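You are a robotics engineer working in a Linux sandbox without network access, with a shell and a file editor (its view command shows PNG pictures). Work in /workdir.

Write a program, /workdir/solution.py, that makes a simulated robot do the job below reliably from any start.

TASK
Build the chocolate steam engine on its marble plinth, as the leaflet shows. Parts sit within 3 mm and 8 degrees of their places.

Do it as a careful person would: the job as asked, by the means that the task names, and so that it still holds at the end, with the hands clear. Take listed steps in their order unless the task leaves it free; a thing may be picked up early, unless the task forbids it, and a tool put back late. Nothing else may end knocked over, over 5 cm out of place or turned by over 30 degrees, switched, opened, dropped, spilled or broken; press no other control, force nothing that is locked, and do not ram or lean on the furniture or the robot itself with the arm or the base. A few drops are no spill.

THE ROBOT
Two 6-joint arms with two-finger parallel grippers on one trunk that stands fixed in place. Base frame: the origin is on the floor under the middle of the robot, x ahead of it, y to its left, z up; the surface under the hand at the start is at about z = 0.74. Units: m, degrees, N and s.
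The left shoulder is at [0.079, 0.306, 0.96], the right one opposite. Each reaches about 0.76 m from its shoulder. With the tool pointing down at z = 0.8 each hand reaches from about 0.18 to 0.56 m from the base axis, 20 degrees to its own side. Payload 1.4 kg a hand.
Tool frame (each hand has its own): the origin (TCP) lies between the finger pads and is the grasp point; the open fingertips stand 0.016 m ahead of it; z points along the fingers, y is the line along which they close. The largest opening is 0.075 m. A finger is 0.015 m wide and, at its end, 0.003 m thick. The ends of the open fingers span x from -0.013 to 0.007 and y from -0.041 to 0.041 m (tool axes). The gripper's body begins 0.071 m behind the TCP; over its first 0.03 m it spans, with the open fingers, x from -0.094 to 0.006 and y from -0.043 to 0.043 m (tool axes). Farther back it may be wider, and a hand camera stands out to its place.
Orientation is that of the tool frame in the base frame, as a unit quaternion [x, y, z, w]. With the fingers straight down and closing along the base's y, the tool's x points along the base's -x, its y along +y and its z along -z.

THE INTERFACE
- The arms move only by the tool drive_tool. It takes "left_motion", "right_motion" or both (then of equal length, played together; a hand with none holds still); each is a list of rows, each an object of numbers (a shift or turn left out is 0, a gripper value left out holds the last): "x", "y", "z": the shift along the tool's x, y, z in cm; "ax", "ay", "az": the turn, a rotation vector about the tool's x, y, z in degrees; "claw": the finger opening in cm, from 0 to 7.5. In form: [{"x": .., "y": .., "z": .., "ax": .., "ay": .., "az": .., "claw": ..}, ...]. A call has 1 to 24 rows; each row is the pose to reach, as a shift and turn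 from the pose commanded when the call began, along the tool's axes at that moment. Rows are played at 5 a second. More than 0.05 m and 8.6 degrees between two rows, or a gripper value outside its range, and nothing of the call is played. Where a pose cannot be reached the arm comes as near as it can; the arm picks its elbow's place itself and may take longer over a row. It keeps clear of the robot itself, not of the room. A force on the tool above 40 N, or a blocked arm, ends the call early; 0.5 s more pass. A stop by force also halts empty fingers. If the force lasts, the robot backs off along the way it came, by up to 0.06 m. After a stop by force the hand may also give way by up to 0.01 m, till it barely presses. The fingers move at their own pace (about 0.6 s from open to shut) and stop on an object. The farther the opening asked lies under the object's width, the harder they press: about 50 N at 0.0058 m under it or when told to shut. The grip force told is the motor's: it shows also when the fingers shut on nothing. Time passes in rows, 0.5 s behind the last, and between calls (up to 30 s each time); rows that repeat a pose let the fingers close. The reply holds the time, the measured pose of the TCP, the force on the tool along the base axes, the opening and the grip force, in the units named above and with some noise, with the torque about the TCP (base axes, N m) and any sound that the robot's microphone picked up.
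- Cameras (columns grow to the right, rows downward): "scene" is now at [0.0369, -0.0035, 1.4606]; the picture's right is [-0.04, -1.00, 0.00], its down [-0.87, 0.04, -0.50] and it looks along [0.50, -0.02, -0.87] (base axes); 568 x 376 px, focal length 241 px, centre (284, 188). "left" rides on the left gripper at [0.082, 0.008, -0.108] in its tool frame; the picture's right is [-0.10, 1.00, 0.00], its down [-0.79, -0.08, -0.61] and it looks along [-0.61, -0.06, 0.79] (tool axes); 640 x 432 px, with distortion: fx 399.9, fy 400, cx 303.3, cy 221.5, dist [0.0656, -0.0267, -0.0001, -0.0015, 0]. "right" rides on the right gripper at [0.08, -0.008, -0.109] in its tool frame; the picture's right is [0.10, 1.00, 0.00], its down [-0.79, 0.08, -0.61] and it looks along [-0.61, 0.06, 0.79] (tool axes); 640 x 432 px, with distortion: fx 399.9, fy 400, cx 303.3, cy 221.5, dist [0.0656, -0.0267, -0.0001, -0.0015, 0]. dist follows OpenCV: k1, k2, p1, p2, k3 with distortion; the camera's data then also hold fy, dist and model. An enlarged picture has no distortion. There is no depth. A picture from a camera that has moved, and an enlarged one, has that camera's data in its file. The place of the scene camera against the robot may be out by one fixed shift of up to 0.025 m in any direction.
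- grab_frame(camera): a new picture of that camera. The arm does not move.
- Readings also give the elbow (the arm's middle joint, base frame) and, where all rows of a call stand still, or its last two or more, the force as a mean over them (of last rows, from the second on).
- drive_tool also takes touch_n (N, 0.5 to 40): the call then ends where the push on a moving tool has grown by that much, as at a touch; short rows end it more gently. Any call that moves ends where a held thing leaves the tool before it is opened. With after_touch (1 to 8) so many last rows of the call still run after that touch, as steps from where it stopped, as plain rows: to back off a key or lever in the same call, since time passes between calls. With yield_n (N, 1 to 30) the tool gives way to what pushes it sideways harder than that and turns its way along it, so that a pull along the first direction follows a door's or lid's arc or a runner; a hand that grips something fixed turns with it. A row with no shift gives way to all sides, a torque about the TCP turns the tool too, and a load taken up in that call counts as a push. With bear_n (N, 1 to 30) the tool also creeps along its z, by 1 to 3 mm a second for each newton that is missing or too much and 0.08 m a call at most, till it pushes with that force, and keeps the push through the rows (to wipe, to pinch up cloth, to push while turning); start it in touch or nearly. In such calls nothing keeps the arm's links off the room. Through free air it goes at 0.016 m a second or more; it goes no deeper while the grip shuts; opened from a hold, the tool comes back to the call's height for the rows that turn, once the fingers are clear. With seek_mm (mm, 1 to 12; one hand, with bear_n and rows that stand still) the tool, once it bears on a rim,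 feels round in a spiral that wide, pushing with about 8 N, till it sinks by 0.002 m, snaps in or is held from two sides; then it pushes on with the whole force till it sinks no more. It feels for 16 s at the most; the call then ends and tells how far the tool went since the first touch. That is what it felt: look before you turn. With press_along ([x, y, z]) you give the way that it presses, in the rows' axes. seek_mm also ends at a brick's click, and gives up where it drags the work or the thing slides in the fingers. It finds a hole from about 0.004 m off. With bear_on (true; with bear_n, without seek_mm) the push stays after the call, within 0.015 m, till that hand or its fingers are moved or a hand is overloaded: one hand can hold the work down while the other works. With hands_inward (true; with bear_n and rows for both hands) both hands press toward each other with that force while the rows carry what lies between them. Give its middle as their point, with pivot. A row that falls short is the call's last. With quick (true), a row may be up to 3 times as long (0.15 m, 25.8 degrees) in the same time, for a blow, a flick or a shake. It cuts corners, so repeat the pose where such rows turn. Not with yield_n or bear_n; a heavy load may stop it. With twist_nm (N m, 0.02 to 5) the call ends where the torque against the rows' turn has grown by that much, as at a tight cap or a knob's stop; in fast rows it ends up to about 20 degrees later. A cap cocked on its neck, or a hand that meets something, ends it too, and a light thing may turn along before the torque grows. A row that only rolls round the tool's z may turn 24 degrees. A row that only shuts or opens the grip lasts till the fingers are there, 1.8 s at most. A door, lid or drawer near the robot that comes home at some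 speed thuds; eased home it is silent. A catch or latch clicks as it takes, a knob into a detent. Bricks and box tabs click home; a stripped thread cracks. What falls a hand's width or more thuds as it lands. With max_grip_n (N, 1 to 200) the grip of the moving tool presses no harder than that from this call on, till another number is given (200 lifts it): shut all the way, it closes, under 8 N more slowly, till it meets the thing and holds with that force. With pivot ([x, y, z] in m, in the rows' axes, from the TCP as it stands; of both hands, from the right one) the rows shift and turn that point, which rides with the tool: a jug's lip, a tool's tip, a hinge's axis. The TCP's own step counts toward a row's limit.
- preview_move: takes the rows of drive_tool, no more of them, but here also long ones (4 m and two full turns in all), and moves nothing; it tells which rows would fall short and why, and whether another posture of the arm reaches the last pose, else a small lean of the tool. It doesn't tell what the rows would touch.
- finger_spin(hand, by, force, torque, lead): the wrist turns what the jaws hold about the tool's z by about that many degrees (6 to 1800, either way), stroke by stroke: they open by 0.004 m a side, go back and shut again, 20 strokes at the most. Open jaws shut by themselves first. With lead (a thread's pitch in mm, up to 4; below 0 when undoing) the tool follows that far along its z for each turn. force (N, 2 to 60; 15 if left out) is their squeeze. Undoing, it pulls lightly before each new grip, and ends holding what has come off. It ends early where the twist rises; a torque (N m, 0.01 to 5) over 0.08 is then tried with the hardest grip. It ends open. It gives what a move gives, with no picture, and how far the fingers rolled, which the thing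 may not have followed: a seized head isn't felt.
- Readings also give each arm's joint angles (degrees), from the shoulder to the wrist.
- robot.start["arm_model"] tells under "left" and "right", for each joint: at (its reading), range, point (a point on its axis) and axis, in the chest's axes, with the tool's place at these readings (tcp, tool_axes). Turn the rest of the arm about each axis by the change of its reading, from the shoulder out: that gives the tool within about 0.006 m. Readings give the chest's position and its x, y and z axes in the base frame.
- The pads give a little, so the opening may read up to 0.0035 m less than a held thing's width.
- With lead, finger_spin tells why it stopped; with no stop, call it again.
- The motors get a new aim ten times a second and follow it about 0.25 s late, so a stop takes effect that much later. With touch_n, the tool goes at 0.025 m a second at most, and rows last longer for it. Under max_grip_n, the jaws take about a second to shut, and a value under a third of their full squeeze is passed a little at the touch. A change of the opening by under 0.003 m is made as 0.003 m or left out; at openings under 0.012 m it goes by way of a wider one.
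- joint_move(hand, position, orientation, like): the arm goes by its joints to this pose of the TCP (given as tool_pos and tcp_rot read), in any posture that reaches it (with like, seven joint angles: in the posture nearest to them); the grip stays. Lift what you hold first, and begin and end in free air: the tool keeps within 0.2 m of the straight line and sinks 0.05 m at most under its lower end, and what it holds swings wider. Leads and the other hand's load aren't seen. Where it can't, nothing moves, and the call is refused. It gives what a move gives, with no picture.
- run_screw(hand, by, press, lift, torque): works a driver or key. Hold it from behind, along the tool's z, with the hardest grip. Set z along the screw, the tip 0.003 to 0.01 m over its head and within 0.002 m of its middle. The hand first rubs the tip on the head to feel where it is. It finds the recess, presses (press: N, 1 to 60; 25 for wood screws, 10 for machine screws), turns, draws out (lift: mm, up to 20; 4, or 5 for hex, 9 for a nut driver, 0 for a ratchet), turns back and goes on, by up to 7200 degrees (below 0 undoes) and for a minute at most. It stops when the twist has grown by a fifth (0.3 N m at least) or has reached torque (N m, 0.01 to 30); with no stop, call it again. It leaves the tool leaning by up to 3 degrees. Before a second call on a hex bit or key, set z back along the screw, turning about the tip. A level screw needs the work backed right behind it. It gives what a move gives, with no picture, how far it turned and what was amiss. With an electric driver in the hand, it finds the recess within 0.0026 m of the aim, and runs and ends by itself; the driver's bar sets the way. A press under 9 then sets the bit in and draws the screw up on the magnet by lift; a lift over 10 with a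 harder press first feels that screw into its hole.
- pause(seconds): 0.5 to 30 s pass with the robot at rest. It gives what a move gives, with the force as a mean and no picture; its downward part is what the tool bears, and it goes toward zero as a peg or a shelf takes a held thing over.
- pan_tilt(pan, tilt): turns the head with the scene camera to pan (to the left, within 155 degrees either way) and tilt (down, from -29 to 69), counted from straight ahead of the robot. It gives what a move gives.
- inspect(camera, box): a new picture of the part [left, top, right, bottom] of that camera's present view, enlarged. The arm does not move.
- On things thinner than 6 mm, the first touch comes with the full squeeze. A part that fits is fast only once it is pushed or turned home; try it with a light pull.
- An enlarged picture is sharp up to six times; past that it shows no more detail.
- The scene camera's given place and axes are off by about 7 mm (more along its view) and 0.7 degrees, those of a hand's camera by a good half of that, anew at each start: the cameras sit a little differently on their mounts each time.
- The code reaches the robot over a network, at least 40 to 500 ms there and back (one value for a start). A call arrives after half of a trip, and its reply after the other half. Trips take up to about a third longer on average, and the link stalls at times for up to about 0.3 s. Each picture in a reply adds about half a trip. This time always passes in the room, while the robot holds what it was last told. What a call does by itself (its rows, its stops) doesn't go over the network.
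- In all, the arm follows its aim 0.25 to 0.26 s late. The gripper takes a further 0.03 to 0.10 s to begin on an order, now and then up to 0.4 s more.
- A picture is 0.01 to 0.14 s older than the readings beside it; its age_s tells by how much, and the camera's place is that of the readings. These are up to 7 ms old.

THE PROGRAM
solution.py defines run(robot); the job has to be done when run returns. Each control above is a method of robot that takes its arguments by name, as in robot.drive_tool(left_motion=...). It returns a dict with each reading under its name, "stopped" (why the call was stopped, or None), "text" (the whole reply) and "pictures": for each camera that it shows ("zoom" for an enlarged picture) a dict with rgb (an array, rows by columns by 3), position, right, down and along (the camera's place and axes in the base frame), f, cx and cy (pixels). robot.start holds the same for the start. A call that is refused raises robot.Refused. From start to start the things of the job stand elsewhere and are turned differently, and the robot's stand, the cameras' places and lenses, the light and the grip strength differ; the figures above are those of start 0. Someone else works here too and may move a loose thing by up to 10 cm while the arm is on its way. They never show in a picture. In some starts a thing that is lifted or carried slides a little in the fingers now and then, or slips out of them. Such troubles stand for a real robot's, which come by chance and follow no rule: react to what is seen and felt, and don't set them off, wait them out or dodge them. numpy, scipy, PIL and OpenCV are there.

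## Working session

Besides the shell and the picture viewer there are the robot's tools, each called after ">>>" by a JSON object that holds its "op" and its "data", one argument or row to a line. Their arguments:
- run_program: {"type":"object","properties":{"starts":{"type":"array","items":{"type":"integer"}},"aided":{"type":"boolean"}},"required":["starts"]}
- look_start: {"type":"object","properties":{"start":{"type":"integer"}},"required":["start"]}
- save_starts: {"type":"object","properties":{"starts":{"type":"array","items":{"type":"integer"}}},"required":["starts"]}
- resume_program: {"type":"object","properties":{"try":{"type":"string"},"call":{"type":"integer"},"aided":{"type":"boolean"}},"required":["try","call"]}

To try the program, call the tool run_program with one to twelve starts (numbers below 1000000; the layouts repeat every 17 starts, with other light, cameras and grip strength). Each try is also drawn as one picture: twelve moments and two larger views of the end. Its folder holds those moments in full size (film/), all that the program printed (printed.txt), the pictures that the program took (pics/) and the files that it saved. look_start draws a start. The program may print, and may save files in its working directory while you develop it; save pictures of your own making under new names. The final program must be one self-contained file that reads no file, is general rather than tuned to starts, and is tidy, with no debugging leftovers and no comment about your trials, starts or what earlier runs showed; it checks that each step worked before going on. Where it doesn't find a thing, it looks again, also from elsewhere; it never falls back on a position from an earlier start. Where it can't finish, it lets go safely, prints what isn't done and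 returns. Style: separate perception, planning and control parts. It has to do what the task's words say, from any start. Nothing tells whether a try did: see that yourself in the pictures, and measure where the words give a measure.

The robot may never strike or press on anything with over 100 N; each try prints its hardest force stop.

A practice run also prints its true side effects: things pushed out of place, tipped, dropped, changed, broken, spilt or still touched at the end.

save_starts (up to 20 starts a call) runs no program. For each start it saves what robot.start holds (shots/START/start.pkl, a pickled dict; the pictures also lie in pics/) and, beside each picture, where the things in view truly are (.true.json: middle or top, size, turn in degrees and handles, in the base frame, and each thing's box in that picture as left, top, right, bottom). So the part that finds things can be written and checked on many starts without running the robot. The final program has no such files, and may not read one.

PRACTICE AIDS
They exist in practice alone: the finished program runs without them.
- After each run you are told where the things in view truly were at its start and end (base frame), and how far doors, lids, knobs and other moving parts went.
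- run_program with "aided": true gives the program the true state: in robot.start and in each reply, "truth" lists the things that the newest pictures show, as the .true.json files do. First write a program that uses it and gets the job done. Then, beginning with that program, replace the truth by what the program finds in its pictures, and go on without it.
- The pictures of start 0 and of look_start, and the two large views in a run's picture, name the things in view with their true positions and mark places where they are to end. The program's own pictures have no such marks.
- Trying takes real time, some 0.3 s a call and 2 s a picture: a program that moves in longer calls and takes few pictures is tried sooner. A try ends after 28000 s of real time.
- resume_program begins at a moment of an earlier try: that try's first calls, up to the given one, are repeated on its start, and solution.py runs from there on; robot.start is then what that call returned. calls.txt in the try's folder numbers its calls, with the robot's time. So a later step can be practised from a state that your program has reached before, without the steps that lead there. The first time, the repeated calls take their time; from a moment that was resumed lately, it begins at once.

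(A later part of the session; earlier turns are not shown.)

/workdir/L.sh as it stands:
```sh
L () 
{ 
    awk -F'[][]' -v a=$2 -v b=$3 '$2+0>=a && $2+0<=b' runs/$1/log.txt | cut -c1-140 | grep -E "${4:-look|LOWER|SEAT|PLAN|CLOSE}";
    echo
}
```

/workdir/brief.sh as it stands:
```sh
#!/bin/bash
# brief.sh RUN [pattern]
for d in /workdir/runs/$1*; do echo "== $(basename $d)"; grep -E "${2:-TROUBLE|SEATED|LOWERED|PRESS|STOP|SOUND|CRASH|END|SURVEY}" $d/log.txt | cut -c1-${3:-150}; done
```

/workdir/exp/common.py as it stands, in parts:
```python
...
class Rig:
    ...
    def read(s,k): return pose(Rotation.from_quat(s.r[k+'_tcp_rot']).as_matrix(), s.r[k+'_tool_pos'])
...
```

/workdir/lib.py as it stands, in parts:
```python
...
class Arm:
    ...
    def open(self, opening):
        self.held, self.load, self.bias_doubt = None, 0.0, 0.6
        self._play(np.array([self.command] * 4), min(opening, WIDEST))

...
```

```bash
cd /workdir && cat src/54_finding.py src/56_scene.py
```

```text
# ======================================================================================
# Perception: finding things that lie on the table
# ======================================================================================

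def floor_height(points, things):
    """Height of the table or board under these points."""
    on_board = np.zeros(points.shape[:-1], bool)
    for board in (t for t in things if t.kind is BOARD):
        on_board |= np.all(np.abs(apply(inv(board.pose), points)[..., :2]) < board.shape.high[:2], -1)
    return TABLE_Z + BOARD_HEIGHT * on_board


def is_aloft(thing):
    """Whether a part lies on the engine rather than on the table."""
    return thing.corners[:, 2].min() > TABLE_Z + 12 * MM


def level_spread(T, across, up, tilt, turn):
    """Covariance, in the axes of pose T, from standard deviations along and about the room's axes."""
    return spread_seen_from(pose(T[:3, :3]), spread_of((across, across, up), (tilt, tilt, turn)))


def resting_spread(thing, across, turn, doubt=0.0, tilt=5 * DEG):
    """A fixture lies flat on the table; a part may lean on a rib or on the edge of a board."""
    if thing.kind.pinches:
        return level_spread(thing.pose, across, 1.5 * MM + doubt, min(tilt, 3 * MM / thing.shape.radius), turn)
    return level_spread(thing.pose, across, 0.2 * MM + doubt, 0.1 * DEG + doubt, turn)


def leaning(T, shape, things):
    """The pose that a part takes when let down from a level pose onto the table and the boards."""
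    middle = apply(T, shape.centre)
    points = apply(T, shape.surface_points(3 * MM))
    floor = floor_height(points, things)
    if np.ptp(floor) == 0:
        return shift((floor - points[:, 2]).max() * Z) @ T
    rise, *slopes = linprog([1, 0, 0], -np.column_stack([np.ones(len(points)), (points - middle)[:, :2]]) / MM,
                            (points[:, 2] - floor) / MM, bounds=[(None, None)] + [(-0.3, 0.3)] * 2).x
    return pose(turn_between(Z, [-slopes[0], -slopes[1], 1]), middle + rise * Z) @ shift(-middle) @ T


def table_outline(view, stride):
    """Which cells of a coarse grid lie within the outline of the table top."""
    top = cv2.morphologyEx((view.chart(8)[..., TABLE] > 0.9).astype(np.uint8), cv2.MORPH_OPEN, np.ones((3, 3)))
    count, labels, stats, _ = cv2.connectedComponentsWithStats(top)
    mask = np.zeros(view.size[::-1] // stride, np.uint8)
    if count > 1:
        cells = np.argwhere(labels == 1 + stats[1:, cv2.CC_STAT_AREA].argmax())[:, ::-1]
        cv2.fillConvexPoly(mask, cv2.convexHull(((cells + 0.5) * 8 / stride).astype(np.int32)), 1)
    return mask > 0


def credit(fit, thing):
    """How well a fit bears a thing out, as a factor of about 1 at best."""
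    return fit.support(thing)[0] ** 2 * (1 + 0.4 * fit.edges[thing].crease_support()) / (1 + fit.strain() / 50)


class Finder:
    """Looks through one view for a thing of some kind that the known things don't account for."""

    def __init__(self, view, kind, known, on_table=False):
        self.view, self.kind, self.known = view, kind, [t for t in known if view.may_show(t)]
        self.rests = np.concatenate(list(kind.rests([*kind.downs, *kind.perches], 15 * DEG)))
        self.sample = self._laid(self.rests[0], view.middle)
        self.stride = stride_for(view, self.sample)
        hiding = [t for t in self.known if t.kind is not BOARD or kind is BOARD]
        self.gain = gain_chart(view, self.stride, hiding)
        if on_table:
            self.gain *= table_outline(view, self.stride)[..., None]

    def _laid(self, rest, pixel):
        """A thing resting so, with its middle at that pixel."""
        height = apply(rest, self.kind.shape.centre)[2]
        floor = floor_height(self.view.at_height(pixel, TABLE_Z + height), self.known)
        floor = floor if self.kind.pinches else TABLE_Z
        middle = self.view.at_height(pixel, floor + height)
        return Thing(shift(middle - height * Z) @ rest, self.kind.shape, kind=self.kind)

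    def spots(self, most=6):
        """Pixels round which the mix of colours is most like the kind's."""
        areas = Template(self.view, [self.sample], self.stride, 50).areas
        blur = 0.5 * np.sqrt(areas.sum() / np.pi)
        heat = sum(np.minimum(cv2.GaussianBlur(np.maximum(self.gain[..., m], 0), (0, 0), blur), areas[m] / areas.sum())
                   for m in np.flatnonzero(areas))
        spots, least = [], max(0.15, 0.4 * heat.max())
        while len(spots) < most and heat.max() > least:
            row, column = np.unravel_index(heat.argmax(), heat.shape)
            spots.append((np.array([column, row]) + 0.5) * self.stride)
            cv2.circle(heat, (int(column), int(row)), int(3 * blur), 0, -1)
        return spots

    def _slid(self, rest, pixel, share):
        template = Template(self.view, [self._laid(rest, pixel)], self.stride, 20)
        score, offset = template.slide(self.gain, int(share * max(template.material.shape)) + 1)
        return score, rest, pixel + offset

    def _guesses(self, spot, most):
        """The few distinct poses of rest near that pixel whose colours match best."""
        trials = sorted((self._slid(rest, spot, 0.4) for rest in self.rests), key=lambda t: -t[0])
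        trials = sorted((self._slid(rest, pixel, 0.15) for _, rest, pixel in trials[:6 * most]), key=lambda t: -t[0])
        guesses = []
        for score, rest, pixel in trials:
            thing = self._laid(rest, pixel)
            fresh = all(self.kind.misfit(other.pose, thing.pose)[1] > 35 * DEG for other in guesses)
            upright = rest[2, 2] > 0.9 and self.kind.shape.spin_axis is not None
            if fresh and score > 0.5 * trials[0][0] > 0 and (len(guesses) < most or upright):
                guesses.append(thing)
        return guesses

    def _let_down(self, thing):
        """The part, leaning on what is under it, with its middle at the same pixel."""
        if self.kind.pinches:
            pixel = self.view.project(thing.centre)
            thing.pose = leaning(thing.pose, thing.shape, self.known)
            thing.pose = shift(self.view.at_height(pixel, thing.centre[2]) - thing.centre) @ thing.pose
        return thing

    def _rate(self, thing, doubt, reach):
        """Fit the thing to the picture's edges; gives its merit and the share of its edges that were found."""
        thing.spread = resting_spread(thing, 10 * MM, 15 * DEG, doubt)
        fit = Fit(self.view, self.known + [thing], [thing], [thing], reaches=np.geomspace(reach, 1.5 * MM, 3))
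        share, count = fit.support(thing)
        gain = gain_chart(self.view, self.stride, []) if is_aloft(thing) else self.gain
        score = Template(self.view, [thing], self.stride).slide(gain, 0)[0]
        area = score * (self.stride * np.linalg.norm(thing.centre - self.view.eye) / self.view.f) ** 2
        likely = 1 if thing.pose[2, 2] > 0.9 else 0.9 if thing.pose[2, 2] > -0.9 else 0.8
        return (likely * area * credit(fit, thing), share) if count > 12 else (0, 0)

    def candidates(self, spots=None, doubt=0.0, rival=None, most=5):
        """The things, with their merits, that the picture bears out well enough.

        doubt is that of the camera's height; a rival is what is believed to be there, and has the benefit of the doubt.
        """
        reach = max(0.12 * self.kind.shape.radius, 4 * MM)
        things = [self._let_down(thing) for spot in spots or self.spots() for thing in self._guesses(spot, most)]
        rated = [(*self._rate(thing, doubt, reach), thing) for thing in things]
        if rival:
            twin = rival.at(rival.pose)
            merit, share = self._rate(twin, doubt, 2 * MM)
            rated.append((0.97 * merit, share, twin))
        found = {thing: merit for merit, share, thing in rated if merit > 0 and share > self.kind.enough_support}
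        return {thing: merit * (1.1 if rival and alike(thing, rival) else 1) for thing, merit in found.items()}

    def find(self, **options):
        """The thing that the picture bears out best, or None."""
        found = self.candidates(**options)
        return max(found, key=found.get, default=None)


def alike(thing, other):
    """Whether two guesses at a thing's pose are nearly the same."""
    offset, angle = thing.kind.misfit(thing.pose, other.pose)
    return np.linalg.norm(offset) < 0.6 * thing.shape.radius and angle < 25 * DEG


# ======================================================================================
# Perception: keeping track of the things and of the arms' true poses
# ======================================================================================

FIXTURES = [PLINTH, LEAFLET, BOARD, BOARD]
PARTS = sorted((seat.kind for seat in SEATS), key=lambda kind: -kind.shape.radius)
FEW_EDGES = 25
PLACE_MM, PLACE_DEG = 2.6, 7
SEATED_SPREAD = spread_of((0.5 * MM, 0.5 * MM, 0.3 * MM), (0.3 * DEG, 0.3 * DEG, 0.7 * DEG))
SEATED_TURN = np.array([0.5, 0.5, 2.5]) * DEG


def levelled(T, z):
    return pose(turn_between(T[:3, 2], Z) @ T[:3, :3], [T[0, 3], T[1, 3], z])


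def without_each(items, others):
    """The items, less one for each of the others."""
    items = list(items)
    for other in others:
        if other in items:
            items.remove(other)
    return items


class Scene:
    """The things known to lie on the table or to sit on the engine."""

    def __init__(self):
        self.things = []

    def first(self, kind):
        return next((t for t in self.things if t.kind is kind), None)

    def loose(self, kind=None):
        return [t for t in self.things if t.kind in PARTS and t.seat is None and kind in (None, t.kind)]

    def occupant(self, seat):
        return next((t for t in self.things if t.seat is seat), None)

    def engine(self):
        return [self.first(PLINTH)] + [t for t in self.things if t.seat]

    def without(self, thing):
        return [t for t in self.things if t is not thing]

    def missing(self, kinds):
        return without_each(kinds, [thing.kind for thing in self.things])

    def seat_pose(self, seat):
        return self.first(seat.carrier).pose @ shift(np.array(seat.place) * MM)

    def reseat(self):
        """Keep the seated parts level in their seats, and within the play that these leave them."""
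        for thing in filter(None, map(self.occupant, SEATS)):
            place = thing.kind.nearest_twin(self.seat_pose(thing.seat), thing.pose)
            play = np.array([thing.seat.play, thing.seat.play, 0.3]) * MM
            turn = np.clip(rotvec(thing.pose[:3, :3] @ place[:3, :3].T), -SEATED_TURN, SEATED_TURN)
            offset = np.clip(thing.pose[:3, 3] - place[:3, 3], -play, play)
            thing.pose = pose(rot(turn) @ place[:3, :3], place[:3, 3] + offset)

    def is_covered(self, thing):
        """Whether a part of a later step sits on this seated one."""
        return any(t.seat and (t.seat.carrier is thing.kind or (thing.kind, t.kind) == (WHEELSET, FOOTPLATE))
                   for t in self.things)

    def open_seats(self):
        """The empty seats of the first step that isn't done."""
        return next(filter(None, ([seat for seat in step if not self.occupant(seat)] for step in STEPS)), [])

    def add(self, thing):
        thing.spread = resting_spread(thing, 0.5 * MM if thing.kind is PLINTH else 2 * MM,
                                      0.1 * DEG if thing.kind is PLINTH else 2 * MM / thing.shape.radius, tilt=2 * DEG)
        self.things.append(thing)

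    def search(self, view, kinds, on_table=False, doubt=0.0):
        """Add those of the missing things that the view shows."""
        for kind in self.missing(kinds):
            thing = Finder(view, kind, self.things, on_table).find(doubt=doubt)
            if thing:
                self.add(thing)

    def relocate_engine(self, view):
        """Follow the plinth, and what sits on it, if it has been moved; tells how far that was."""
        engine, plinth = self.engine(), self.first(PLINTH)
        kind = Kind("engine", merged_shape(engine), ONCE, [-Z], [], enough_support=0.45)
        finder = Finder(view, kind, [t for t in self.things if t.kind is BOARD], True)
        found = finder.find(rival=Thing(plinth.pose, kind.shape, kind=kind))
        distance = np.linalg.norm(found.corners - apply(plinth.pose, kind.shape.corners), axis=1).max() if found else 0
        if distance < 2.5 * MM:
            return 0.0
        change = found.pose @ inv(plinth.pose)
        for thing in engine:
            thing.pose = change @ thing.pose
        return distance

    def forget_unseen(self, view):
        """Drop the things on the table that the view doesn't show where they are believed to be."""
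        for thing in [t for t in self.things if t not in self.engine() and not is_aloft(t)]:
            twin = thing.at(thing.pose, resting_spread(thing, 2 * MM, 3 * DEG))
            if locate_body(view, twin, self.without(thing), [twin.pose], 4 * MM)[0] < thing.kind.enough_support:
                self.things.remove(thing)

    def level(self, view):
        """Correct the camera's height and tilt till the fixtures, as it sees them, lie flat on the table."""
        self.things = [t for t in self.things if t.kind is not LEAFLET]
        guesses = [(t, t.pose) for t in self.things]
        for thing in self.things:
            thing.pose = levelled(thing.pose, TABLE_Z)
            thing.spread = resting_spread(thing, 50 * MM, 10 * DEG)
        Fit(view, self.things, self.things, [view.camera] + self.things, guesses)
        fixtures, self.things = self.things, []
        for thing in fixtures:
            self.add(thing)
        self.search(view, FIXTURES, True)


def locate_camera(view, things, doubtful=None):
    """Fit a hand camera, and within their spreads the things it shows, but for a doubtful one; gives the fit."""
    shown = [t for t in things if view.may_show(t)]
    marks = [t for t in shown if t.kind is not LEAFLET and t is not doubtful]
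    if not marks:
        return None
    centre = min((t.centre for t in marks), key=lambda c: np.linalg.norm(view.project(c) - view.middle))
    distance = max(view.local(centre)[2], 0.1)
    sd = np.sqrt(np.diag(view.camera.spread))
    window = 6 * MM + 3 * np.hypot(sd[:2], distance * sd[4:2:-1]).max()
    guess = inv(colour_shift(view, marks, distance, window)) @ view.camera.pose
    reaches = np.geomspace(np.clip(0.3 * window, 4 * MM, 10 * MM), 1.2 * MM, 4 if window > 25 * MM else 3)
    return Fit(view, shown, marks, [view.camera] + marks, [(view.camera, guess)], reaches)


def locate_body(view, body, others, guesses, window=10 * MM):
    """Fit one body, from the best of these poses or, if there is a window, of places that far beside them.

    Gives the share of its edges that the picture confirms, and their number.
    """
    prior, shown = body.pose, [t for t in others if t is not body and view.may_show(t)] + [body]
    results = []
    for guess, slide in itertools.product(guesses, (False, True) if window else (False,)):
        if slide:
            guess = colour_shift(view, [Body(guess, body.shape)], view.local(body.centre)[2], window) @ guess
        fit = Fit(view, shown, [body], [body], [(body, guess)], (4 * MM, 2 * MM, 1.2 * MM) if window else (2 * MM, 1.2 * MM))
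        share, count = fit.support(body)
        results.append((share - 0.03 * len(results) ** 0.5 - fit.strain() / 200, share, count, body.pose))
        body.pose = prior
        if results[-1][0] > 0.8 or (count < FEW_EDGES and len(results) == 1):
            break
    _, share, count, body.pose = max(results, key=lambda result: result[0])
    return share, count


def borne_out(view, thing, others):
    """How well another picture bears out a guess at a part's pose, as a factor of about 1 at best."""
    twin = thing.at(thing.pose, level_spread(thing.pose, 2 * MM, 1.5 * MM, 3 * DEG, 5 * DEG))
    fit = Fit(view, [t for t in others if view.may_show(t)] + [twin], [twin], [twin], reaches=(4 * MM, 2 * MM, 1.2 * MM))
    return max(credit(fit, twin), 0.3) if fit.support(twin)[1] >= FEW_EDGES else 0.7


def judge_seating(view, thing, place, others):
    """Whether a picture shows a part in its place (True), not there (False), or leaves it open (None).

    Also gives the pose in which it shows the part, if it does.
    """
    place = thing.kind.nearest_twin(place, thing.pose)
    home = thing.at(place, level_spread(place, 1.2 * MM, 0.3 * MM, 0.7 * DEG, 1.5 * DEG))
    share, count = locate_body(view, home, others, [place], 0)
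    if count < FEW_EDGES:
        return None, None
    astray = thing.at(place, level_spread(place, 3 * MM, 4 * MM, 6 * DEG, 6 * DEG))
    guesses = [moved(place, height * MM * Z) for height in (0, 4, 9)]
    if share < 0.85 and locate_body(view, astray, others, guesses)[0] > max(share + 0.15, 0.6):
        home = astray
    elif share < 0.55:
        return (False if share < 0.3 else None), None
    offset, angle = thing.kind.misfit(home.pose, place)
    return bool(np.linalg.norm(offset) < PLACE_MM * MM and angle < PLACE_DEG * DEG), home.pose


@dataclass(eq=False)
class Held(Thing):
    """A part in the hand, given in the tool frame; anchor is the pose in which it was last found to have settled."""
    anchor: np.ndarray = None
    measured: bool = False


def locate_held(view, held, mount, others):
    """Fit the part in the hand, which mostly stays as it was taken but may slide down or swing between the pads."""
    tool, to_part = view.camera.pose @ inv(mount), shift(-PAD) @ held.anchor
    swing = 2 * DEG if held.shape.spin_axis is not None else 5 * DEG
    steady = spread_of(0.5 * MM, 1 * DEG)
    loose = spread_of((0.9 * MM, 0.6 * MM, 0.9 * MM), (1.5 * DEG, swing, 1.5 * DEG))
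    loose[:3, :3] += np.outer(*[2.5 * MM * tool[2, :3] * (1, 0, 1)] * 2)
    stays, slid = [held.at(tool @ held.anchor, spread_seen_from(to_part, spread)) for spread in (steady, loose)]
    view.riders, riders = view.riders[:-1], view.riders
    share, count = locate_body(view, stays, others, [stays.pose], 0)
    if count >= FEW_EDGES:
        if share > 0.55:
            held.pose = inv(tool) @ stays.pose
        if share < 0.85 or not held.measured or pose_gap(held.pose, held.anchor)[0] > 1.2 * MM:
            swings = shift(PAD) @ pose(rot(np.array([0, -12, 12, -25, 25])[:, None] * DEG * Y)) @ shift(-PAD)
            better, count = locate_body(view, slid, others, tool @ swings @ held.anchor)
            moves = not held.measured or pose_gap(tool @ held.anchor, slid.pose)[0] > 1.5 * MM
            if count >= FEW_EDGES and better > max(0.55, share + (-0.03 if moves else 0.1)):
                held.pose = held.anchor = inv(tool) @ slid.pose
                held.measured = True
    view.riders = riders


def measure_mount(view, gap):
    """The hand camera's pose in the tool frame, from where it sees the open fingers; None if it doesn't."""
    tips, roots = [Body(np.eye(4), shape) for shape in finger_shapes(gap)]
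    camera = view.camera
    camera.spread = spread_of((3 * MM, 3 * MM, 5 * MM), 0.3 * DEG)
    guess = inv(colour_shift(view, [tips], 0.13, 12 * MM)) @ camera.pose
    fit = Fit(view, [tips, roots], [tips], [camera], [(camera, guess)], np.geomspace(6 * MM, 1.2 * MM, 4))
    return camera.pose if fit.support(tips)[0] > 0.7 else None


class ArmModel:
    """Learns from the hand camera how the tool's true pose differs from the one the joint readings give.

    Its state: joint offsets, the joints' sag under load, shift and tilt of the arm's base, and a
    remainder at the tool that fades as the arm moves on.
    """
    OFFSETS, SAG, SHIFT, TILT, REST = np.split(np.arange(21), [6, 10, 13, 15])
    DOUBT = np.r_[[2 * DEG] * 6, np.array([3, 3, 8, 8]) * DEG, 15 * MM, 15 * MM, 3 * MM, [0.3 * DEG] * 2,
                  [1.5 * MM] * 3, [0.3 * DEG] * 3]

    def __init__(self, side):
        self.side, self.mount, self.mount_measured = side, nominal_mount(side), False
        self.state, self.covariance = np.zeros(21), np.diag(self.DOUBT ** 2)
        self.last_q = np.zeros(6)

    def _fading(self, q):
        return np.exp(-np.linalg.norm(q - self.last_q, axis=-1, keepdims=True) / 0.8)

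    def _tool(self, q, state):
        points, T = arm_chain(self.side, q)
        across = np.stack([-np.sin(q[..., 0]), np.cos(q[..., 0]), 0 * q[..., 0]], -1)
        axes = np.stack([across] * 3 + [unit(np.cross(points[..., 3, :] - points[..., 2, :], across))], -2)
        levers = np.sum(np.cross(T[..., None, :3, 3] - points, -Z) * axes, -1)
        bent = q + state[self.OFFSETS]
        bent[..., 1:5] += levers * state[self.SAG]
        base = ARM_BASE[self.side]
        moved = pose(rot([*state[self.TILT], 0]), base + state[self.SHIFT]) @ shift(-base)
        return moved @ forward(self.side, bent) @ step_pose(state[self.REST] * self._fading(q))

    def tool(self, q):
        """The true tool poses at these joint readings."""
        return self._tool(q, self.state)

    def joints(self, T, rounds=2):
        """The joint readings at which the tool truly has these poses, and the room left to their limits."""
        q, room = inverse(self.side, T)
        for _ in range(rounds):
            q, room = inverse(self.side, T @ inv(self.tool(q)) @ forward(self.side, q))
        return q, room

    def camera(self, q):
        """Take note that the arm has moved to q; gives its camera, with the spread of what is known of it."""
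        keep = np.ones(21)
        keep[self.REST] = min(self._fading(q)[0], 0.98)
        self.state[self.REST] *= self._fading(q)
        self.covariance = self.covariance * np.outer(keep, keep) + np.diag((1 - keep ** 2) * self.DOUBT ** 2)
        self.last_q = q
        expected = self.tool(q) @ self.mount
        nudged = np.array([self._tool(q, self.state + nudge) @ self.mount for nudge in 1e-4 * np.eye(21)])
        self.slopes = pose_step(inv(expected) @ nudged).T / 1e-4
        return Body(expected, None, self.slopes @ self.covariance @ self.slopes.T)

    def shake(self, doubt):
        """Allow for the scene having shifted against the arm by about that much."""
        self.covariance[self.SHIFT[:2], self.SHIFT[:2]] += doubt ** 2

    def nearest_joints(self, T, point):
        """Joint readings, within the limits, that take a point of the tool where pose T has it, turned as alike as can be."""
        def miss(q):
            tool = self.tool(q)
            return np.r_[(apply(tool, point) - apply(T, point)) / MM, pose_step(inv(T) @ tool)[3:] / (2 * DEG)]

        q = self.joints(T)[0]
        low, high = within_limits(np.array([[-np.pi], [np.pi]]), 1.5 * DEG)
        if (q > low).all() and (q < high).all():
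            return q
        return least_squares(miss, within_limits(q, 2 * DEG), bounds=(low, high), x_scale=DEG, max_nfev=12).x

    def learn(self, camera, spread):
        """Take in where a picture showed that camera to be."""
        gain = self.covariance @ self.slopes.T @ np.linalg.inv(camera.spread)
        self.covariance -= gain @ (camera.spread - spread) @ gain.T
        for _ in range(3):
            self.state += gain @ pose_step(inv(self.tool(self.last_q) @ self.mount) @ camera.pose)
```

```bash
cd /workdir && ./brief.sh 017 "TROUBLE|LOWERED False|PRESS -|STOP|SOUND|CRASH|END|SURVEY|ENGINE|FORGOT|SEATED False" 130
```

```text
== 017_start17
[  17] SURVEY1 missing []
[ 130] PRESS -2.5 went [-2.2 2.9 -6.3] F=[-0. 0. 0.]
[ 429] PRESS -2.5 went [-1.9 2.3 -6.4] F=[-0. 0. 0.]
[ 726] END open [] cpu 98
== 017_start20
[  17] SURVEY1 missing []
[ 107] STOP stopped in row 7 (left hand): the held thing left the tool; the commanded pose is now the measured one []
[ 107] TROUBLE the wheelset has slipped out of the fingers
[ 117] ENGINE moved 0.0
[ 117] FORGOT []
[ 117] SURVEY19 missing []
[ 790] PRESS -2.5 went [-0.4 0.2 0.3] F=[-1. 1. 2.]
[ 794] LOWERED False [0.6 -2.3 7.5] 3.7
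[ 802] PRESS -2.5 went [0.1 0.2 0.] F=[-0. 0. 3.]
[ 825] END open [] cpu 123
== 017_start22
[  17] SURVEY1 missing []
[ 170] PRESS -2.5 went [-0.9 1.4 -2.6] F=[0. -0. 2.]
[ 232] PRESS -2.5 went [-0.1 0.5 -0.5] F=[0. 0. 2.]
[ 236] LOWERED False [0.3 1.6 7.] 0.6
[ 246] PRESS -2.5 went [-0.5 0.3 -1.6] F=[-2. 2. 2.]
[ 250] LOWERED False [1.6 1.3 6.8] 0.5
[ 259] PRESS -2.5 went [-0.3 0.2 -0.5] F=[0. 0. 3.]
[ 263] LOWERED False [-0.3 -0.3 7.1] 0.5
[ 271] PRESS -2.5 went [-0.5 -0.2 -0.9] F=[-0. -0. 2.]
[ 275] LOWERED False [-0.5 -0. 6.9] 0.5
[ 284] PRESS -2.5 went [-0.9 -0.6 -0.5] F=[-0. 1. 2.]
[ 288] LOWERED False [0. -0.5 7.1] 0.7
[ 297] PRESS -2.5 went [0.1 0.6 -1.] F=[-1. 1. 2.]
[ 301] LOWERED False [1. 2.5 7.] 0.4
[ 302] TROUBLE the footplate doesn't go into its place
[ 323] TROUBLE the grasp was of no use
[ 333] ENGINE moved 0.0
[ 333] FORGOT []
[ 333] SURVEY57 missing []
[ 351] TROUBLE there is no way to take the footplate to its place
[ 361] ENGINE moved 0.0
[ 361] FORGOT []
[ 361] SURVEY62 missing []
[ 361] TROUBLE there is no footplate that can be taken to its place
[ 361] END open ['footplate', 'boiler', 'bunker', 'cab', 'lamp', 'funnel', 'steam dome', 'sand dome', 'truffle', 'truffle', 'roof'
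== 017_start23
[  17] SURVEY1 missing []
[ 147] STOP stopped in row 7 (left hand): the held thing left the tool; the commanded pose is now the measured one []
[ 147] TROUBLE the wheelset has slipped out of the fingers
[ 157] ENGINE moved 0.0
[ 157] FORGOT []
[ 157] SURVEY27 missing []
[ 197] PRESS -2.5 went [-0.3 1.3 -2.] F=[2. -1. 2.]
[ 222] STOP stopped in row 6 (left hand): the held thing left the tool; the commanded pose is now the measured one []
[ 222] TROUBLE the footplate has slipped out of the fingers
[ 233] ENGINE moved 0.0
[ 233] FORGOT []
[ 233] SURVEY40 missing []
[ 593] PRESS -2.5 went [-1.5 -2.7 -7.4] F=[1. 0. 2.]
[ 770] PRESS -2.5 went [-1.7 1.8 -4.] F=[-0. -0. 1.]
[ 812] TROUBLE the fingers have not closed squarely on the roof
[ 822] ENGINE moved 0.0
[ 822] FORGOT ['roof']
[ 822] SURVEY152 missing []
[ 822] TROUBLE there is no roof that can be taken to its place
[ 822] END open ['roof'] cpu 117
== 017_start26
[  17] SURVEY1 missing []
[ 162] PRESS -2.5 went [-2.1 1.5 -1.7] F=[0. -0. 2.]
[ 166] LOWERED False [-2.8 0.8 18.2] 1.0
[ 174] PRESS -2.5 went [-1.5 1.9 -1.7] F=[0. 0. 1.]
[ 177] PRESS -2.5 went [-0. 0.9 -0.4] F=[-0. -0. 3.]
[ 181] LOWERED False [1.2 1. 6.1] 8.0
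[ 189] PRESS -2.5 went [-2.9 2.4 -1.7] F=[1. 0. 2.]
[ 193] LOWERED False [-2.2 3. 19.] 0.7
[ 201] PRESS -2.5 went [-0.3 0.2 0.] F=[0. -1. 1.]
[ 205] LOWERED False [2. -1.1 7.3] 8.5
[ 212] PRESS -2.5 went [-0.3 0.4 0.3] F=[1. 1. 4.]
[ 216] LOWERED False [0.1 0.7 21.4] 0.1
[ 224] PRESS -2.5 went [-0.2 0.2 0.4] F=[0. 1. 4.]
[ 228] LOWERED False [-0. -0.2 21.5] 0.3
[ 229] TROUBLE the wheelset doesn't go into its place
[ 617] TROUBLE the fingers have not closed squarely on the sand dome
[ 628] ENGINE moved 0.0
[ 628] FORGOT ['sand dome']
[ 628] SURVEY116 missing []
[ 648] STOP stopped in row 16 (right hand): the held thing left the tool; the commanded pose is now the measured one []
[ 648] TROUBLE the sand dome has slipped out of the fingers
[ 658] ENGINE moved 0.0
[ 658] FORGOT []
[ 658] SURVEY121 missing []
[ 747] TROUBLE there is no steam dome that can be taken to its place
[ 749] END open ['steam dome', 'truffle', 'truffle', 'roof'] cpu 111
== 017_start28
[  17] SURVEY1 missing []
[ 343] PRESS -2.5 went [-1.8 -0.8 -2.6] F=[0. -1. -0.]
[ 382] TROUBLE the right arm doesn't get where it should
[ 505] PRESS -2.5 went [-5.5 1.8 -7.4] F=[1. -1. 1.]
[ 549] PRESS -2.5 went [-2.3 -4.1 -7.8] F=[-1. -1. 2.]
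[ 602] PRESS -2.5 went [-1.1 0.5 -2.9] F=[0. -1. 1.]
[ 775] END open [] cpu 106
== 017_start29
[  17] SURVEY1 missing []
[ 389] STOP stopped in row 3 (left hand): the held thing left the tool; the commanded pose is now the measured one []
[ 389] TROUBLE the lamp has slipped out of the fingers
[ 400] ENGINE moved 0.0
[ 400] FORGOT []
[ 400] SURVEY73 missing []
[ 413] TROUBLE the engine is not where it was
[ 422] ENGINE moved 0.0
[ 422] FORGOT []
[ 422] SURVEY77 missing []
[ 442] TROUBLE the boiler doesn't sit in its place
[ 442] SEATED False boiler [-3.8 0.7 2.2] 8.5
[ 451] ENGINE moved 0.0
[ 451] FORGOT []
[ 451] SURVEY83 missing []
[ 455] TROUBLE the engine is not where it was
[ 456] END open ['boiler', 'lamp', 'funnel', 'steam dome', 'sand dome', 'truffle', 'truffle', 'roof'] cpu 66
== 017_start30
[  17] SURVEY1 missing []
[ 154] PRESS -2.5 went [0.3 0.6 0.1] F=[1. -0. 3.]
[ 158] LOWERED False [0.8 0.8 21.3] 0.7
[ 165] PRESS -2.5 went [0.2 0.9 -0.2] F=[-0. 1. 3.]
[ 169] LOWERED False [-0. 1.2 21.] 0.8
[ 176] PRESS -2.5 went [-0.1 0.7 0.2] F=[1. 1. 3.]
[ 180] LOWERED False [0.4 0.6 23.7] 0.6
[ 190] PRESS -2.5 went [-1. 1.8 -2.1] F=[-0. 0. 2.]
[ 194] LOWERED False [-1.1 1.8 18.6] 1.5
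[ 202] PRESS -2.5 went [-2.4 2.8 -2.4] F=[1. 0. 2.]
[ 206] LOWERED False [-2.3 3.4 19.] 0.4
[ 214] PRESS -2.5 went [-0.3 0.2 -0.] F=[0. 0. 3.]
[ 218] LOWERED False [0.6 -0.4 22.4] 0.6
[ 219] TROUBLE the wheelset doesn't go into its place
[ 232] PRESS -2.5 went [-0.1 0.8 -0.2] F=[0. 1. 3.]
[ 236] LOWERED False [0.1 0.2 12.4] 1.4
[ 246] PRESS -2.5 went [0.2 0.9 0.3] F=[-1. 0. 2.]
[ 250] LOWERED False [-0.1 0.5 12.6] 1.4
[ 259] PRESS -2.5 went [-0.2 2.4 -2.] F=[0. 0. 1.]
[ 262] PRESS -2.5 went [-0.8 1.4 -0.6] F=[-3. -0. 1.]
[ 266] LOWERED False [-0.8 2. 12.8] 1.1
[ 274] PRESS -2.5 went [0. 0.6 0.3] F=[1. 0. 3.]
[ 278] LOWERED False [-1.5 -0.8 13.3] 5.4
[ 287] PRESS -2.5 went [0. 0.2 0.5] F=[-1. 1. 2.]
[ 291] LOWERED False [0.9 -1.4 11.8] 0.7
[ 300] PRESS -2.5 went [0.1 0.5 0.5] F=[1. 1. 3.]
[ 304] LOWERED False [-1.6 -0.3 13.4] 1.0
[ 305] TROUBLE the wheelset doesn't go into its place
[ 800] PRESS -2.5 went [-2.2 -2. -5.3] F=[1. -0. 0.]
[ 869] END open [] cpu 107
```

```bash
cd /workdir && cat show.py rec.py sim.py dry.sh build.py
```

```text
"""show.py RUNDIR n1 n2 ... [RUNDIR n ...] [crop|@kind[:half]] [raw] : contact sheet of look overlays"""
import sys; sys.path.insert(0,'/workdir')
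from rec import *
ims=[];names=[]; crop='crop' in sys.argv; at=None; half=150
for a in sys.argv[1:]:
    if a in('crop','raw'): continue
    if a[0]=='@': at,*h=a[1:].split(':'); half=int(h[0]) if h else 150; continue
    if '_' in a: R=records(a); continue
    r=R[int(a)]; im=picture(r); v,T,held=view_of(r)
    if 'raw' in sys.argv: im=overlay(v,[])
    if at:
        P=[v.project(t.centre) for t in T+([v.placed_riders()[-1]] if held else []) if (t.kind if hasattr(t,'kind') else held.kind).name.startswith(at) and v.local(t.centre)[2]>0]
        c=min(P,key=lambda p:np.linalg.norm(p-(600,400))) if P else np.array([600,400]); c=np.clip(c.astype(int),half,v.size-half); im=im[c[1]-half:c[1]+half,c[0]-half:c[0]+half]
    ims.append(im[150:650,280:940] if crop else im); names.append(a)
sheet(ims,names,*((4,340) if at else ()))
"""Recorded looks of a run, as views again."""
import sys; sys.path.insert(0,'/workdir')
from lib import *
import pickle,glob,time
np.set_printoptions(precision=2,suppress=True,linewidth=200)
U=np.r_[[1e3]*3,[1/DEG]*3]
KINDS={k.name:k for k in FIXTURES+PARTS}
def records(d):
    f=open(f'/workdir/runs/{d}/looks.pkl','rb'); R={}
    while True:
        try: r=pickle.load(f); r['dir']=d; R[r['n']]=r
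        except (EOFError,pickle.UnpicklingError): return R
def things_of(L): return [Thing(T,KINDS[n].shape,sp,KINDS[n],None if s is None else SEATS[s]) for n,T,s,sp in L]
def held_of(h): return h and Thing(h[1],KINDS[h[0]].shape,kind=KINDS[h[0]])
def view_of(r,before=False):
    rgb=cv2.imread(f"/workdir/runs/{r['dir']}/look{r['n']:03d}.jpg")[...,::-1].astype(np.float32); riders=[]; held=None
    if 'mount' in r:
        riders=[Body(inv(r['mount']),s) for s in finger_shapes(r['gap'])]; held=held_of(r['held0' if before else 'held'])
        if held: riders.append(Body(inv(r['mount'])@held.pose,held.shape))
    v=View(rgb,r['f'],r['centre'],Body(r['prior'][0] if before else r['camera'],None,r['prior'][1]),r['tint'],riders)
    return v,things_of(r['before' if before and 'before' in r else 'things']),held
def overlay(view,edges):
    im=(255*(np.clip(view.smooth,0,255)/255.)**.7).astype(np.uint8)
    for e in edges:
        if not len(e.points): continue
        loc,miss,w=e.match(.5*MM)
        for u,k in zip(view.pixels(loc),w): cv2.circle(im,tuple(int(round(c*8)) for c in u),11,(0,255,0) if k>.2 else (255,0,255),-1,cv2.LINE_AA,3)
    return im[...,::-1].copy()
def picture(r):
    v,T,held=view_of(r); shown=[t for t in T if v.may_show(t)]; E=[Edges(v,t,shown,2*MM) for t in shown]
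    if held:
        b=v.placed_riders()[-1]; v.riders=v.riders[:-1]; E.append(Edges(v,b,shown+[b],2*MM))
    return overlay(v,E)
def sheet(ims,names,cols=None,w=None):
    cols=cols or (1 if len(ims)==1 else 2 if len(ims)<=4 else 3); w=w or (1100 if cols==1 else 680 if cols==2 else 500); out=[]
    for im,n in zip(ims,names):
        im=cv2.resize(im,(w,int(w*ims[0].shape[0]/ims[0].shape[1])),interpolation=cv2.INTER_AREA); cv2.putText(im,str(n),(5,22),0,.7,(0,255,255),2); out.append(im)
    while len(out)%cols: out.append(0*out[0])
    cv2.imwrite('/workdir/tmp/a.png',np.vstack([np.hstack(out[i:i+cols]) for i in range(0,len(out),cols)]))
"""Perceived scenes (state.pkl) for planner tests."""
from dev import *
KINDS={k.name:k for k in FIXTURES+PARTS}
def state_of(s):
    f=sorted(glob.glob(f'runs/*_start{s}/state.pkl'))[0] if isinstance(s,int) else s
    S=pickle.load(open(f,'rb')); sc=Scene(); models=[]
    for n,T,seat in S['things']:
        t=Thing(T,KINDS[n].shape,kind=KINDS[n],seat=None if seat is None else SEATS[seat]); sc.add(t)
    for t in sc.loose():
        if t.pose[2,2]>.9 and isinstance(s,int): t.pose=leaning(levelled(t.pose,t.pose[2,3]),t.shape,sc.things)
    for side in SIDES:
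        m=ArmModel(side); m.state,m.covariance,m.mount,m.last_q=S['arms'][side][:4]; models.append(m)
    return sc,models
def dry(s,only=None):
    sc,models=state_of(s); out=[]; T0=time.time()
    for seat in SEATS:
        c=sc.loose(seat.kind)
        if not c: sc.things.append(Thing(sc.seat_pose(seat),seat.kind.shape,None,seat.kind,seat)); continue
        t=c[0]; o=seat.kind.name[:4]+':'
        for n in range(4 if only is None or seat.kind.name[:4] in only else 0):
            t0=time.time(); P=TransferPlanner(sc,models,t,[seat]); p=P.plan(); dt=time.time()-t0
            if p is None:
                P._use(grasps_of(t.kind,5*DEG)+reaching_grasps(t,models)); r=[]
                for st in (Station(P,t.pose,source=True),Station(P,moved(sc.seat_pose(seat),max((0,*seat.slides))*MM*Z),seat=seat)):
                    n0=int(np.isfinite(st.cost).sum())
                    for arm in (0,1):
                        for _ in range(60):
                            if (np.isfinite(st.cost[arm])&~st.checked[arm]).any(): st.check(arm,P.fees)
                    r.append(f'{int((np.isfinite(st.cost)&st.checked).sum())}/{n0}')
                o+=f'FAIL[{r[0]},{r[1]}]'; break
            o+=f"{p.side[0]}{p.cost:.0f}"+(f"({dt:.0f}s)" if dt>5 else '')+('' if p.seat else '>')
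            t.pose=p.goal
            if p.seat: break
        t.pose=sc.seat_pose(seat); t.seat=seat
        if not o.endswith(':'): out.append(o)
    print(s,' '.join(out),f'{time.time()-T0:.0f}s',flush=True)
#!/bin/bash
# dry.sh "[starts a]" "[starts b]" only
cd /workdir
for k in 1 2; do timeout 560 python3 -c "import sys; sys.path.insert(0,'/workdir')
from sim import *
for s in ${!k}: dry(s,${3:-None})" > tmp/o$k 2>&1 & done; wait; cat tmp/o1 tmp/o2
"""build.py [main.py] : concatenate src/*.py (+ an experiment) into solution.py; lib.py is always the plain library."""
import sys,glob
parts=''.join(open(f).read() for f in sorted(glob.glob('/workdir/src/*.py')))
open('/workdir/lib.py','w').write(parts)
extra=''.join('\n\n'+open(f).read() for f in sys.argv[1:])
open('/workdir/solution.py','w').write(parts+extra)
```

```bash
cd /workdir && . ./L.sh; L 017_start30 125 345 "look|LOWER|SEAT|PLAN|CLOSE|TROUBLE|PRESS" | cut -c1-130 | head -70
```

```text
[ 125] look24 d=1.2mm 0.2deg sup 0.00 NO FIT 
[ 129] look25 d=1.1mm 0.1deg sup 0.97  
[ 134] look26 d=0.5mm 0.0deg sup 0.97  
[ 136] CLOSE gap 33.0 F 8.3 moved [-0.4 0. -0.2]
[ 140] look27 d=0.1mm 0.2deg sup 0.00 NO FIT held 0.99/336 [-0.1 -0. 0. 0.2 0.1 0.1]
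[ 140] PLAN wheelset in hand -> l cost 5.5 w34 seat1 (373,82,791) 46v yaw72 0s
[ 145] look28 d=1.9mm 0.7deg sup 0.92  held 0.99/307 [-0. 0. 0. 0. 0.1 0.]
[ 152] look29 d=0.8mm 0.1deg sup 0.94  held 0.97/294 [-0. -0. -0. -0. 0.1 -0.]
[ 154] PRESS -2.5 went [0.3 0.6 0.1] F=[1. -0. 3.]
[ 158] look30 d=0.4mm 0.1deg sup 0.92  held 0.97/288 [-0. 0. -0. 0. 0.1 0.]
[ 158] LOWERED False [0.8 0.8 21.3] 0.7
[ 163] look31 d=0.2mm 0.0deg sup 0.94  held 0.97/291 [0. -0. 0. -0. 0. -0.]
[ 165] PRESS -2.5 went [0.2 0.9 -0.2] F=[-0. 1. 3.]
[ 169] look32 d=0.1mm 0.1deg sup 0.92  held 0.98/297 [-0. 0. -0. 0. 0.1 0.]
[ 169] LOWERED False [-0. 1.2 21.] 0.8
[ 174] look33 d=0.4mm 0.1deg sup 0.93  held 0.98/295 [-0. -0. 0. 0. 0. -0.]
[ 176] PRESS -2.5 went [-0.1 0.7 0.2] F=[1. 1. 3.]
[ 180] look34 d=0.3mm 0.1deg sup 0.94  held 0.98/286 [-0. 0. -0. 0. 0.1 0.]
[ 180] LOWERED False [0.4 0.6 23.7] 0.6
[ 188] look35 d=0.3mm 0.0deg sup 0.93  held 0.97/297 [-0. -0. -0. -0.1 0. -0.1]
[ 190] PRESS -2.5 went [-1. 1.8 -2.1] F=[-0. 0. 2.]
[ 194] look36 d=0.2mm 0.1deg sup 0.93  held 0.98/289 [0.3 -0. -0. -0.1 -1.6 -0.2]
[ 194] LOWERED False [-1.1 1.8 18.6] 1.5
[ 200] look37 d=0.5mm 0.1deg sup 0.94  held 0.98/288 [-0. 0. 0. 0. 0.1 0.]
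[ 202] PRESS -2.5 went [-2.4 2.8 -2.4] F=[1. 0. 2.]
[ 206] look38 d=0.2mm 0.1deg sup 0.94  held 0.98/279 [0.1 -0. -0. -0.1 -0.5 -0.1]
[ 206] LOWERED False [-2.3 3.4 19.] 0.4
[ 212] look39 d=0.5mm 0.1deg sup 0.94  held 0.98/288 [-0. 0. 0. -0. 0.1 -0.]
[ 214] PRESS -2.5 went [-0.3 0.2 -0.] F=[0. 0. 3.]
[ 218] look40 d=0.9mm 0.1deg sup 0.91  held 0.98/288 [-0. -0. -0. 0. 0.1 0.]
[ 218] LOWERED False [0.6 -0.4 22.4] 0.6
[ 219] TROUBLE the wheelset doesn't go into its place
[ 220] PLAN wheelset in hand -> l cost 5.7 w34 seat1 (379,82,792) 45v yaw99 0s
[ 224] look41 d=1.1mm 0.3deg sup 0.94  held 0.98/292 [-0. 0. 0. 0. 0.1 0.]
[ 229] look42 d=0.5mm 0.2deg sup 0.92  held 0.99/301 [0.1 -0. -0. -0. -0. -0.]
[ 232] PRESS -2.5 went [-0.1 0.8 -0.2] F=[0. 1. 3.]
[ 236] look43 d=1.1mm 0.2deg sup 0.89  held 0.99/300 [0. 0. -0.1 -0.1 0.1 -0.1]
[ 236] LOWERED False [0.1 0.2 12.4] 1.4
[ 243] look44 d=0.3mm 0.0deg sup 0.92  held 0.99/300 [-0. -0. 0. 0.1 -0. 0.1]
[ 246] PRESS -2.5 went [0.2 0.9 0.3] F=[-1. 0. 2.]
[ 250] look45 d=0.2mm 0.1deg sup 0.91  held 0.99/300 [0. -0. -0. -0. 0. -0.]
[ 250] LOWERED False [-0.1 0.5 12.6] 1.4
[ 257] look46 d=0.3mm 0.2deg sup 0.92  held 0.99/305 [-0. 0. 0. 0.1 -0. 0.1]
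[ 259] PRESS -2.5 went [-0.2 2.4 -2.] F=[0. 0. 1.]
[ 262] PRESS -2.5 went [-0.8 1.4 -0.6] F=[-3. -0. 1.]
[ 266] look47 d=0.3mm 0.1deg sup 0.90  held 0.99/299 [-0. -0. -0. -0. 0.1 -0.]
[ 266] LOWERED False [-0.8 2. 12.8] 1.1
[ 271] look48 d=0.3mm 0.2deg sup 0.92  held 0.99/300 [-0.1 0. -0. 0. 0. 0.1]
[ 274] PRESS -2.5 went [0. 0.6 0.3] F=[1. 0. 3.]
[ 278] look49 d=0.2mm 0.1deg sup 0.90  held 0.98/294 [0.7 -0. 0.2 0. -4.1 -0.]
[ 278] LOWERED False [-1.5 -0.8 13.3] 5.4
[ 284] look50 d=0.2mm 0.1deg sup 0.93  held 0.98/324 [0. -0. 0.1 -0.1 -0.1 -0.]
[ 287] PRESS -2.5 went [0. 0.2 0.5] F=[-1. 1. 2.]
[ 291] look51 d=0.4mm 0.2deg sup 0.93  held 0.99/320 [0. 0. 0. 0. 0. 0.]
[ 291] LOWERED False [0.9 -1.4 11.8] 0.7
[ 297] look52 d=0.5mm 0.1deg sup 0.93  held 0.99/326 [-0. 0. -0. -0. 0.1 -0.]
[ 300] PRESS -2.5 went [0.1 0.5 0.5] F=[1. 1. 3.]
[ 304] look53 d=0.4mm 0.1deg sup 0.92  held 0.99/328 [0. 0. 0. 0. 0. 0.]
[ 304] LOWERED False [-1.6 -0.3 13.4] 1.0
[ 305] TROUBLE the wheelset doesn't go into its place
[ 306] PLAN wheelset in hand -> l cost 4.8 w34 table (385,486,767) 39v yaw-150 1s
[ 311] look54 d=1.1mm 0.3deg sup 0.87  held 0.99/328 [-0.2 0.1 -0.1 0. 0.4 0.]
[ 315] look55 d=0.8mm 0.1deg sup 0.74  held 0.99/327 [0.1 -0. 0.1 0. -0.3 0.]
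[ 319] look56 d=1.3mm 0.4deg sup 0.57 boar:0.39/301 held 0.99/327 [-0. 0. -0. -0. 0. -0.]
[ 326] look57 d=0.3mm 0.1deg sup 0.79  
[ 330] look58 d=2.3mm 0.2deg sup 0.83  
[ 334] look59 d=2.9mm 0.3deg sup 0.88  
[ 338] look60 d=2.7mm 0.3deg sup 0.88 boar:0.12/122 
[ 338] PLAN wheelset (411,498,757) 0^ yaw120 -> l cost 0.0 w51 seat1 (372,53,786) 0v yaw176 from (412,497,761) 0v yaw-60 0s
[ 342] look61 d=0.1mm 0.0deg sup 0.94  
```

```bash
cd /workdir && python3 -c "
import sys; sys.argv=['x','017_start30','30','36','43','017_start26','32','34','crop']
exec(open('show.py').read())"; . ./L.sh;  L 017_start26 140 270 "LOWER|SEAT|PLAN|CLOSE|TROUBLE|look3[0-9]" | cut -c1-130 | head -30
```

```text
[ 148] CLOSE gap 32.8 F 10.8 moved [-1. -0.5 0.8]
[ 152] PLAN wheelset in hand -> l cost 3.8 w34 seat1 (381,198,792) 47v yaw81 0s
[ 160] look30 d=1.1mm 0.2deg sup 0.91  held 0.99/340 [0. -0. -0. 0.1 -0. 0.1]
[ 166] look31 d=0.9mm 0.1deg sup 0.92  held 0.99/330 [0.2 -0. -0. -0.1 -0.9 -0.1]
[ 166] LOWERED False [-2.8 0.8 18.2] 1.0
[ 172] look32 d=0.2mm 0.1deg sup 0.90  held 0.99/330 [0. -0. 0.1 -0. -0.1 -0.]
[ 181] look33 d=0.8mm 0.1deg sup 0.86  held 0.94/332 [1.3 -0.1 0.2 -0.5 -7.6 -0.4]
[ 181] LOWERED False [1.2 1. 6.1] 8.0
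[ 187] look34 d=0.9mm 0.2deg sup 0.91  held 0.98/329 [0. -0. 0.1 -0.1 0.1 -0.1]
[ 193] look35 d=0.2mm 0.0deg sup 0.89  held 0.98/330 [0.1 0. -0.1 0.1 -0.2 0.1]
[ 193] LOWERED False [-2.2 3. 19.] 0.7
[ 198] look36 d=1.0mm 0.1deg sup 0.91  held 0.98/330 [-0. -0. 0. -0. 0.1 -0.]
[ 205] look37 d=0.6mm 0.2deg sup 0.88 bunk:0.51/64 held 0.95/346 [1.5 -0.1 -0. -0.5 -8.1 -0.3]
[ 205] LOWERED False [2. -1.1 7.3] 8.5
[ 210] look38 d=0.8mm 0.0deg sup 0.88  held 0.94/347 [0.1 0. -0.1 0. 0. 0.]
[ 216] look39 d=0.3mm 0.0deg sup 0.90  held 0.93/348 [-0. -0. -0. 0. -0. 0.]
[ 216] LOWERED False [0.1 0.7 21.4] 0.1
[ 228] LOWERED False [-0. -0.2 21.5] 0.3
[ 229] TROUBLE the wheelset doesn't go into its place
[ 230] PLAN wheelset in hand -> l cost 4.4 w34 table (277,-134,770) 29v yaw118 1s
[ 263] PLAN wheelset (291,-156,757) 15^ yaw30 -> l cost 0.0 w51 seat1 (385,169,786) 0v yaw-174 from (290,-157,761) 0v yaw-150 0s
```

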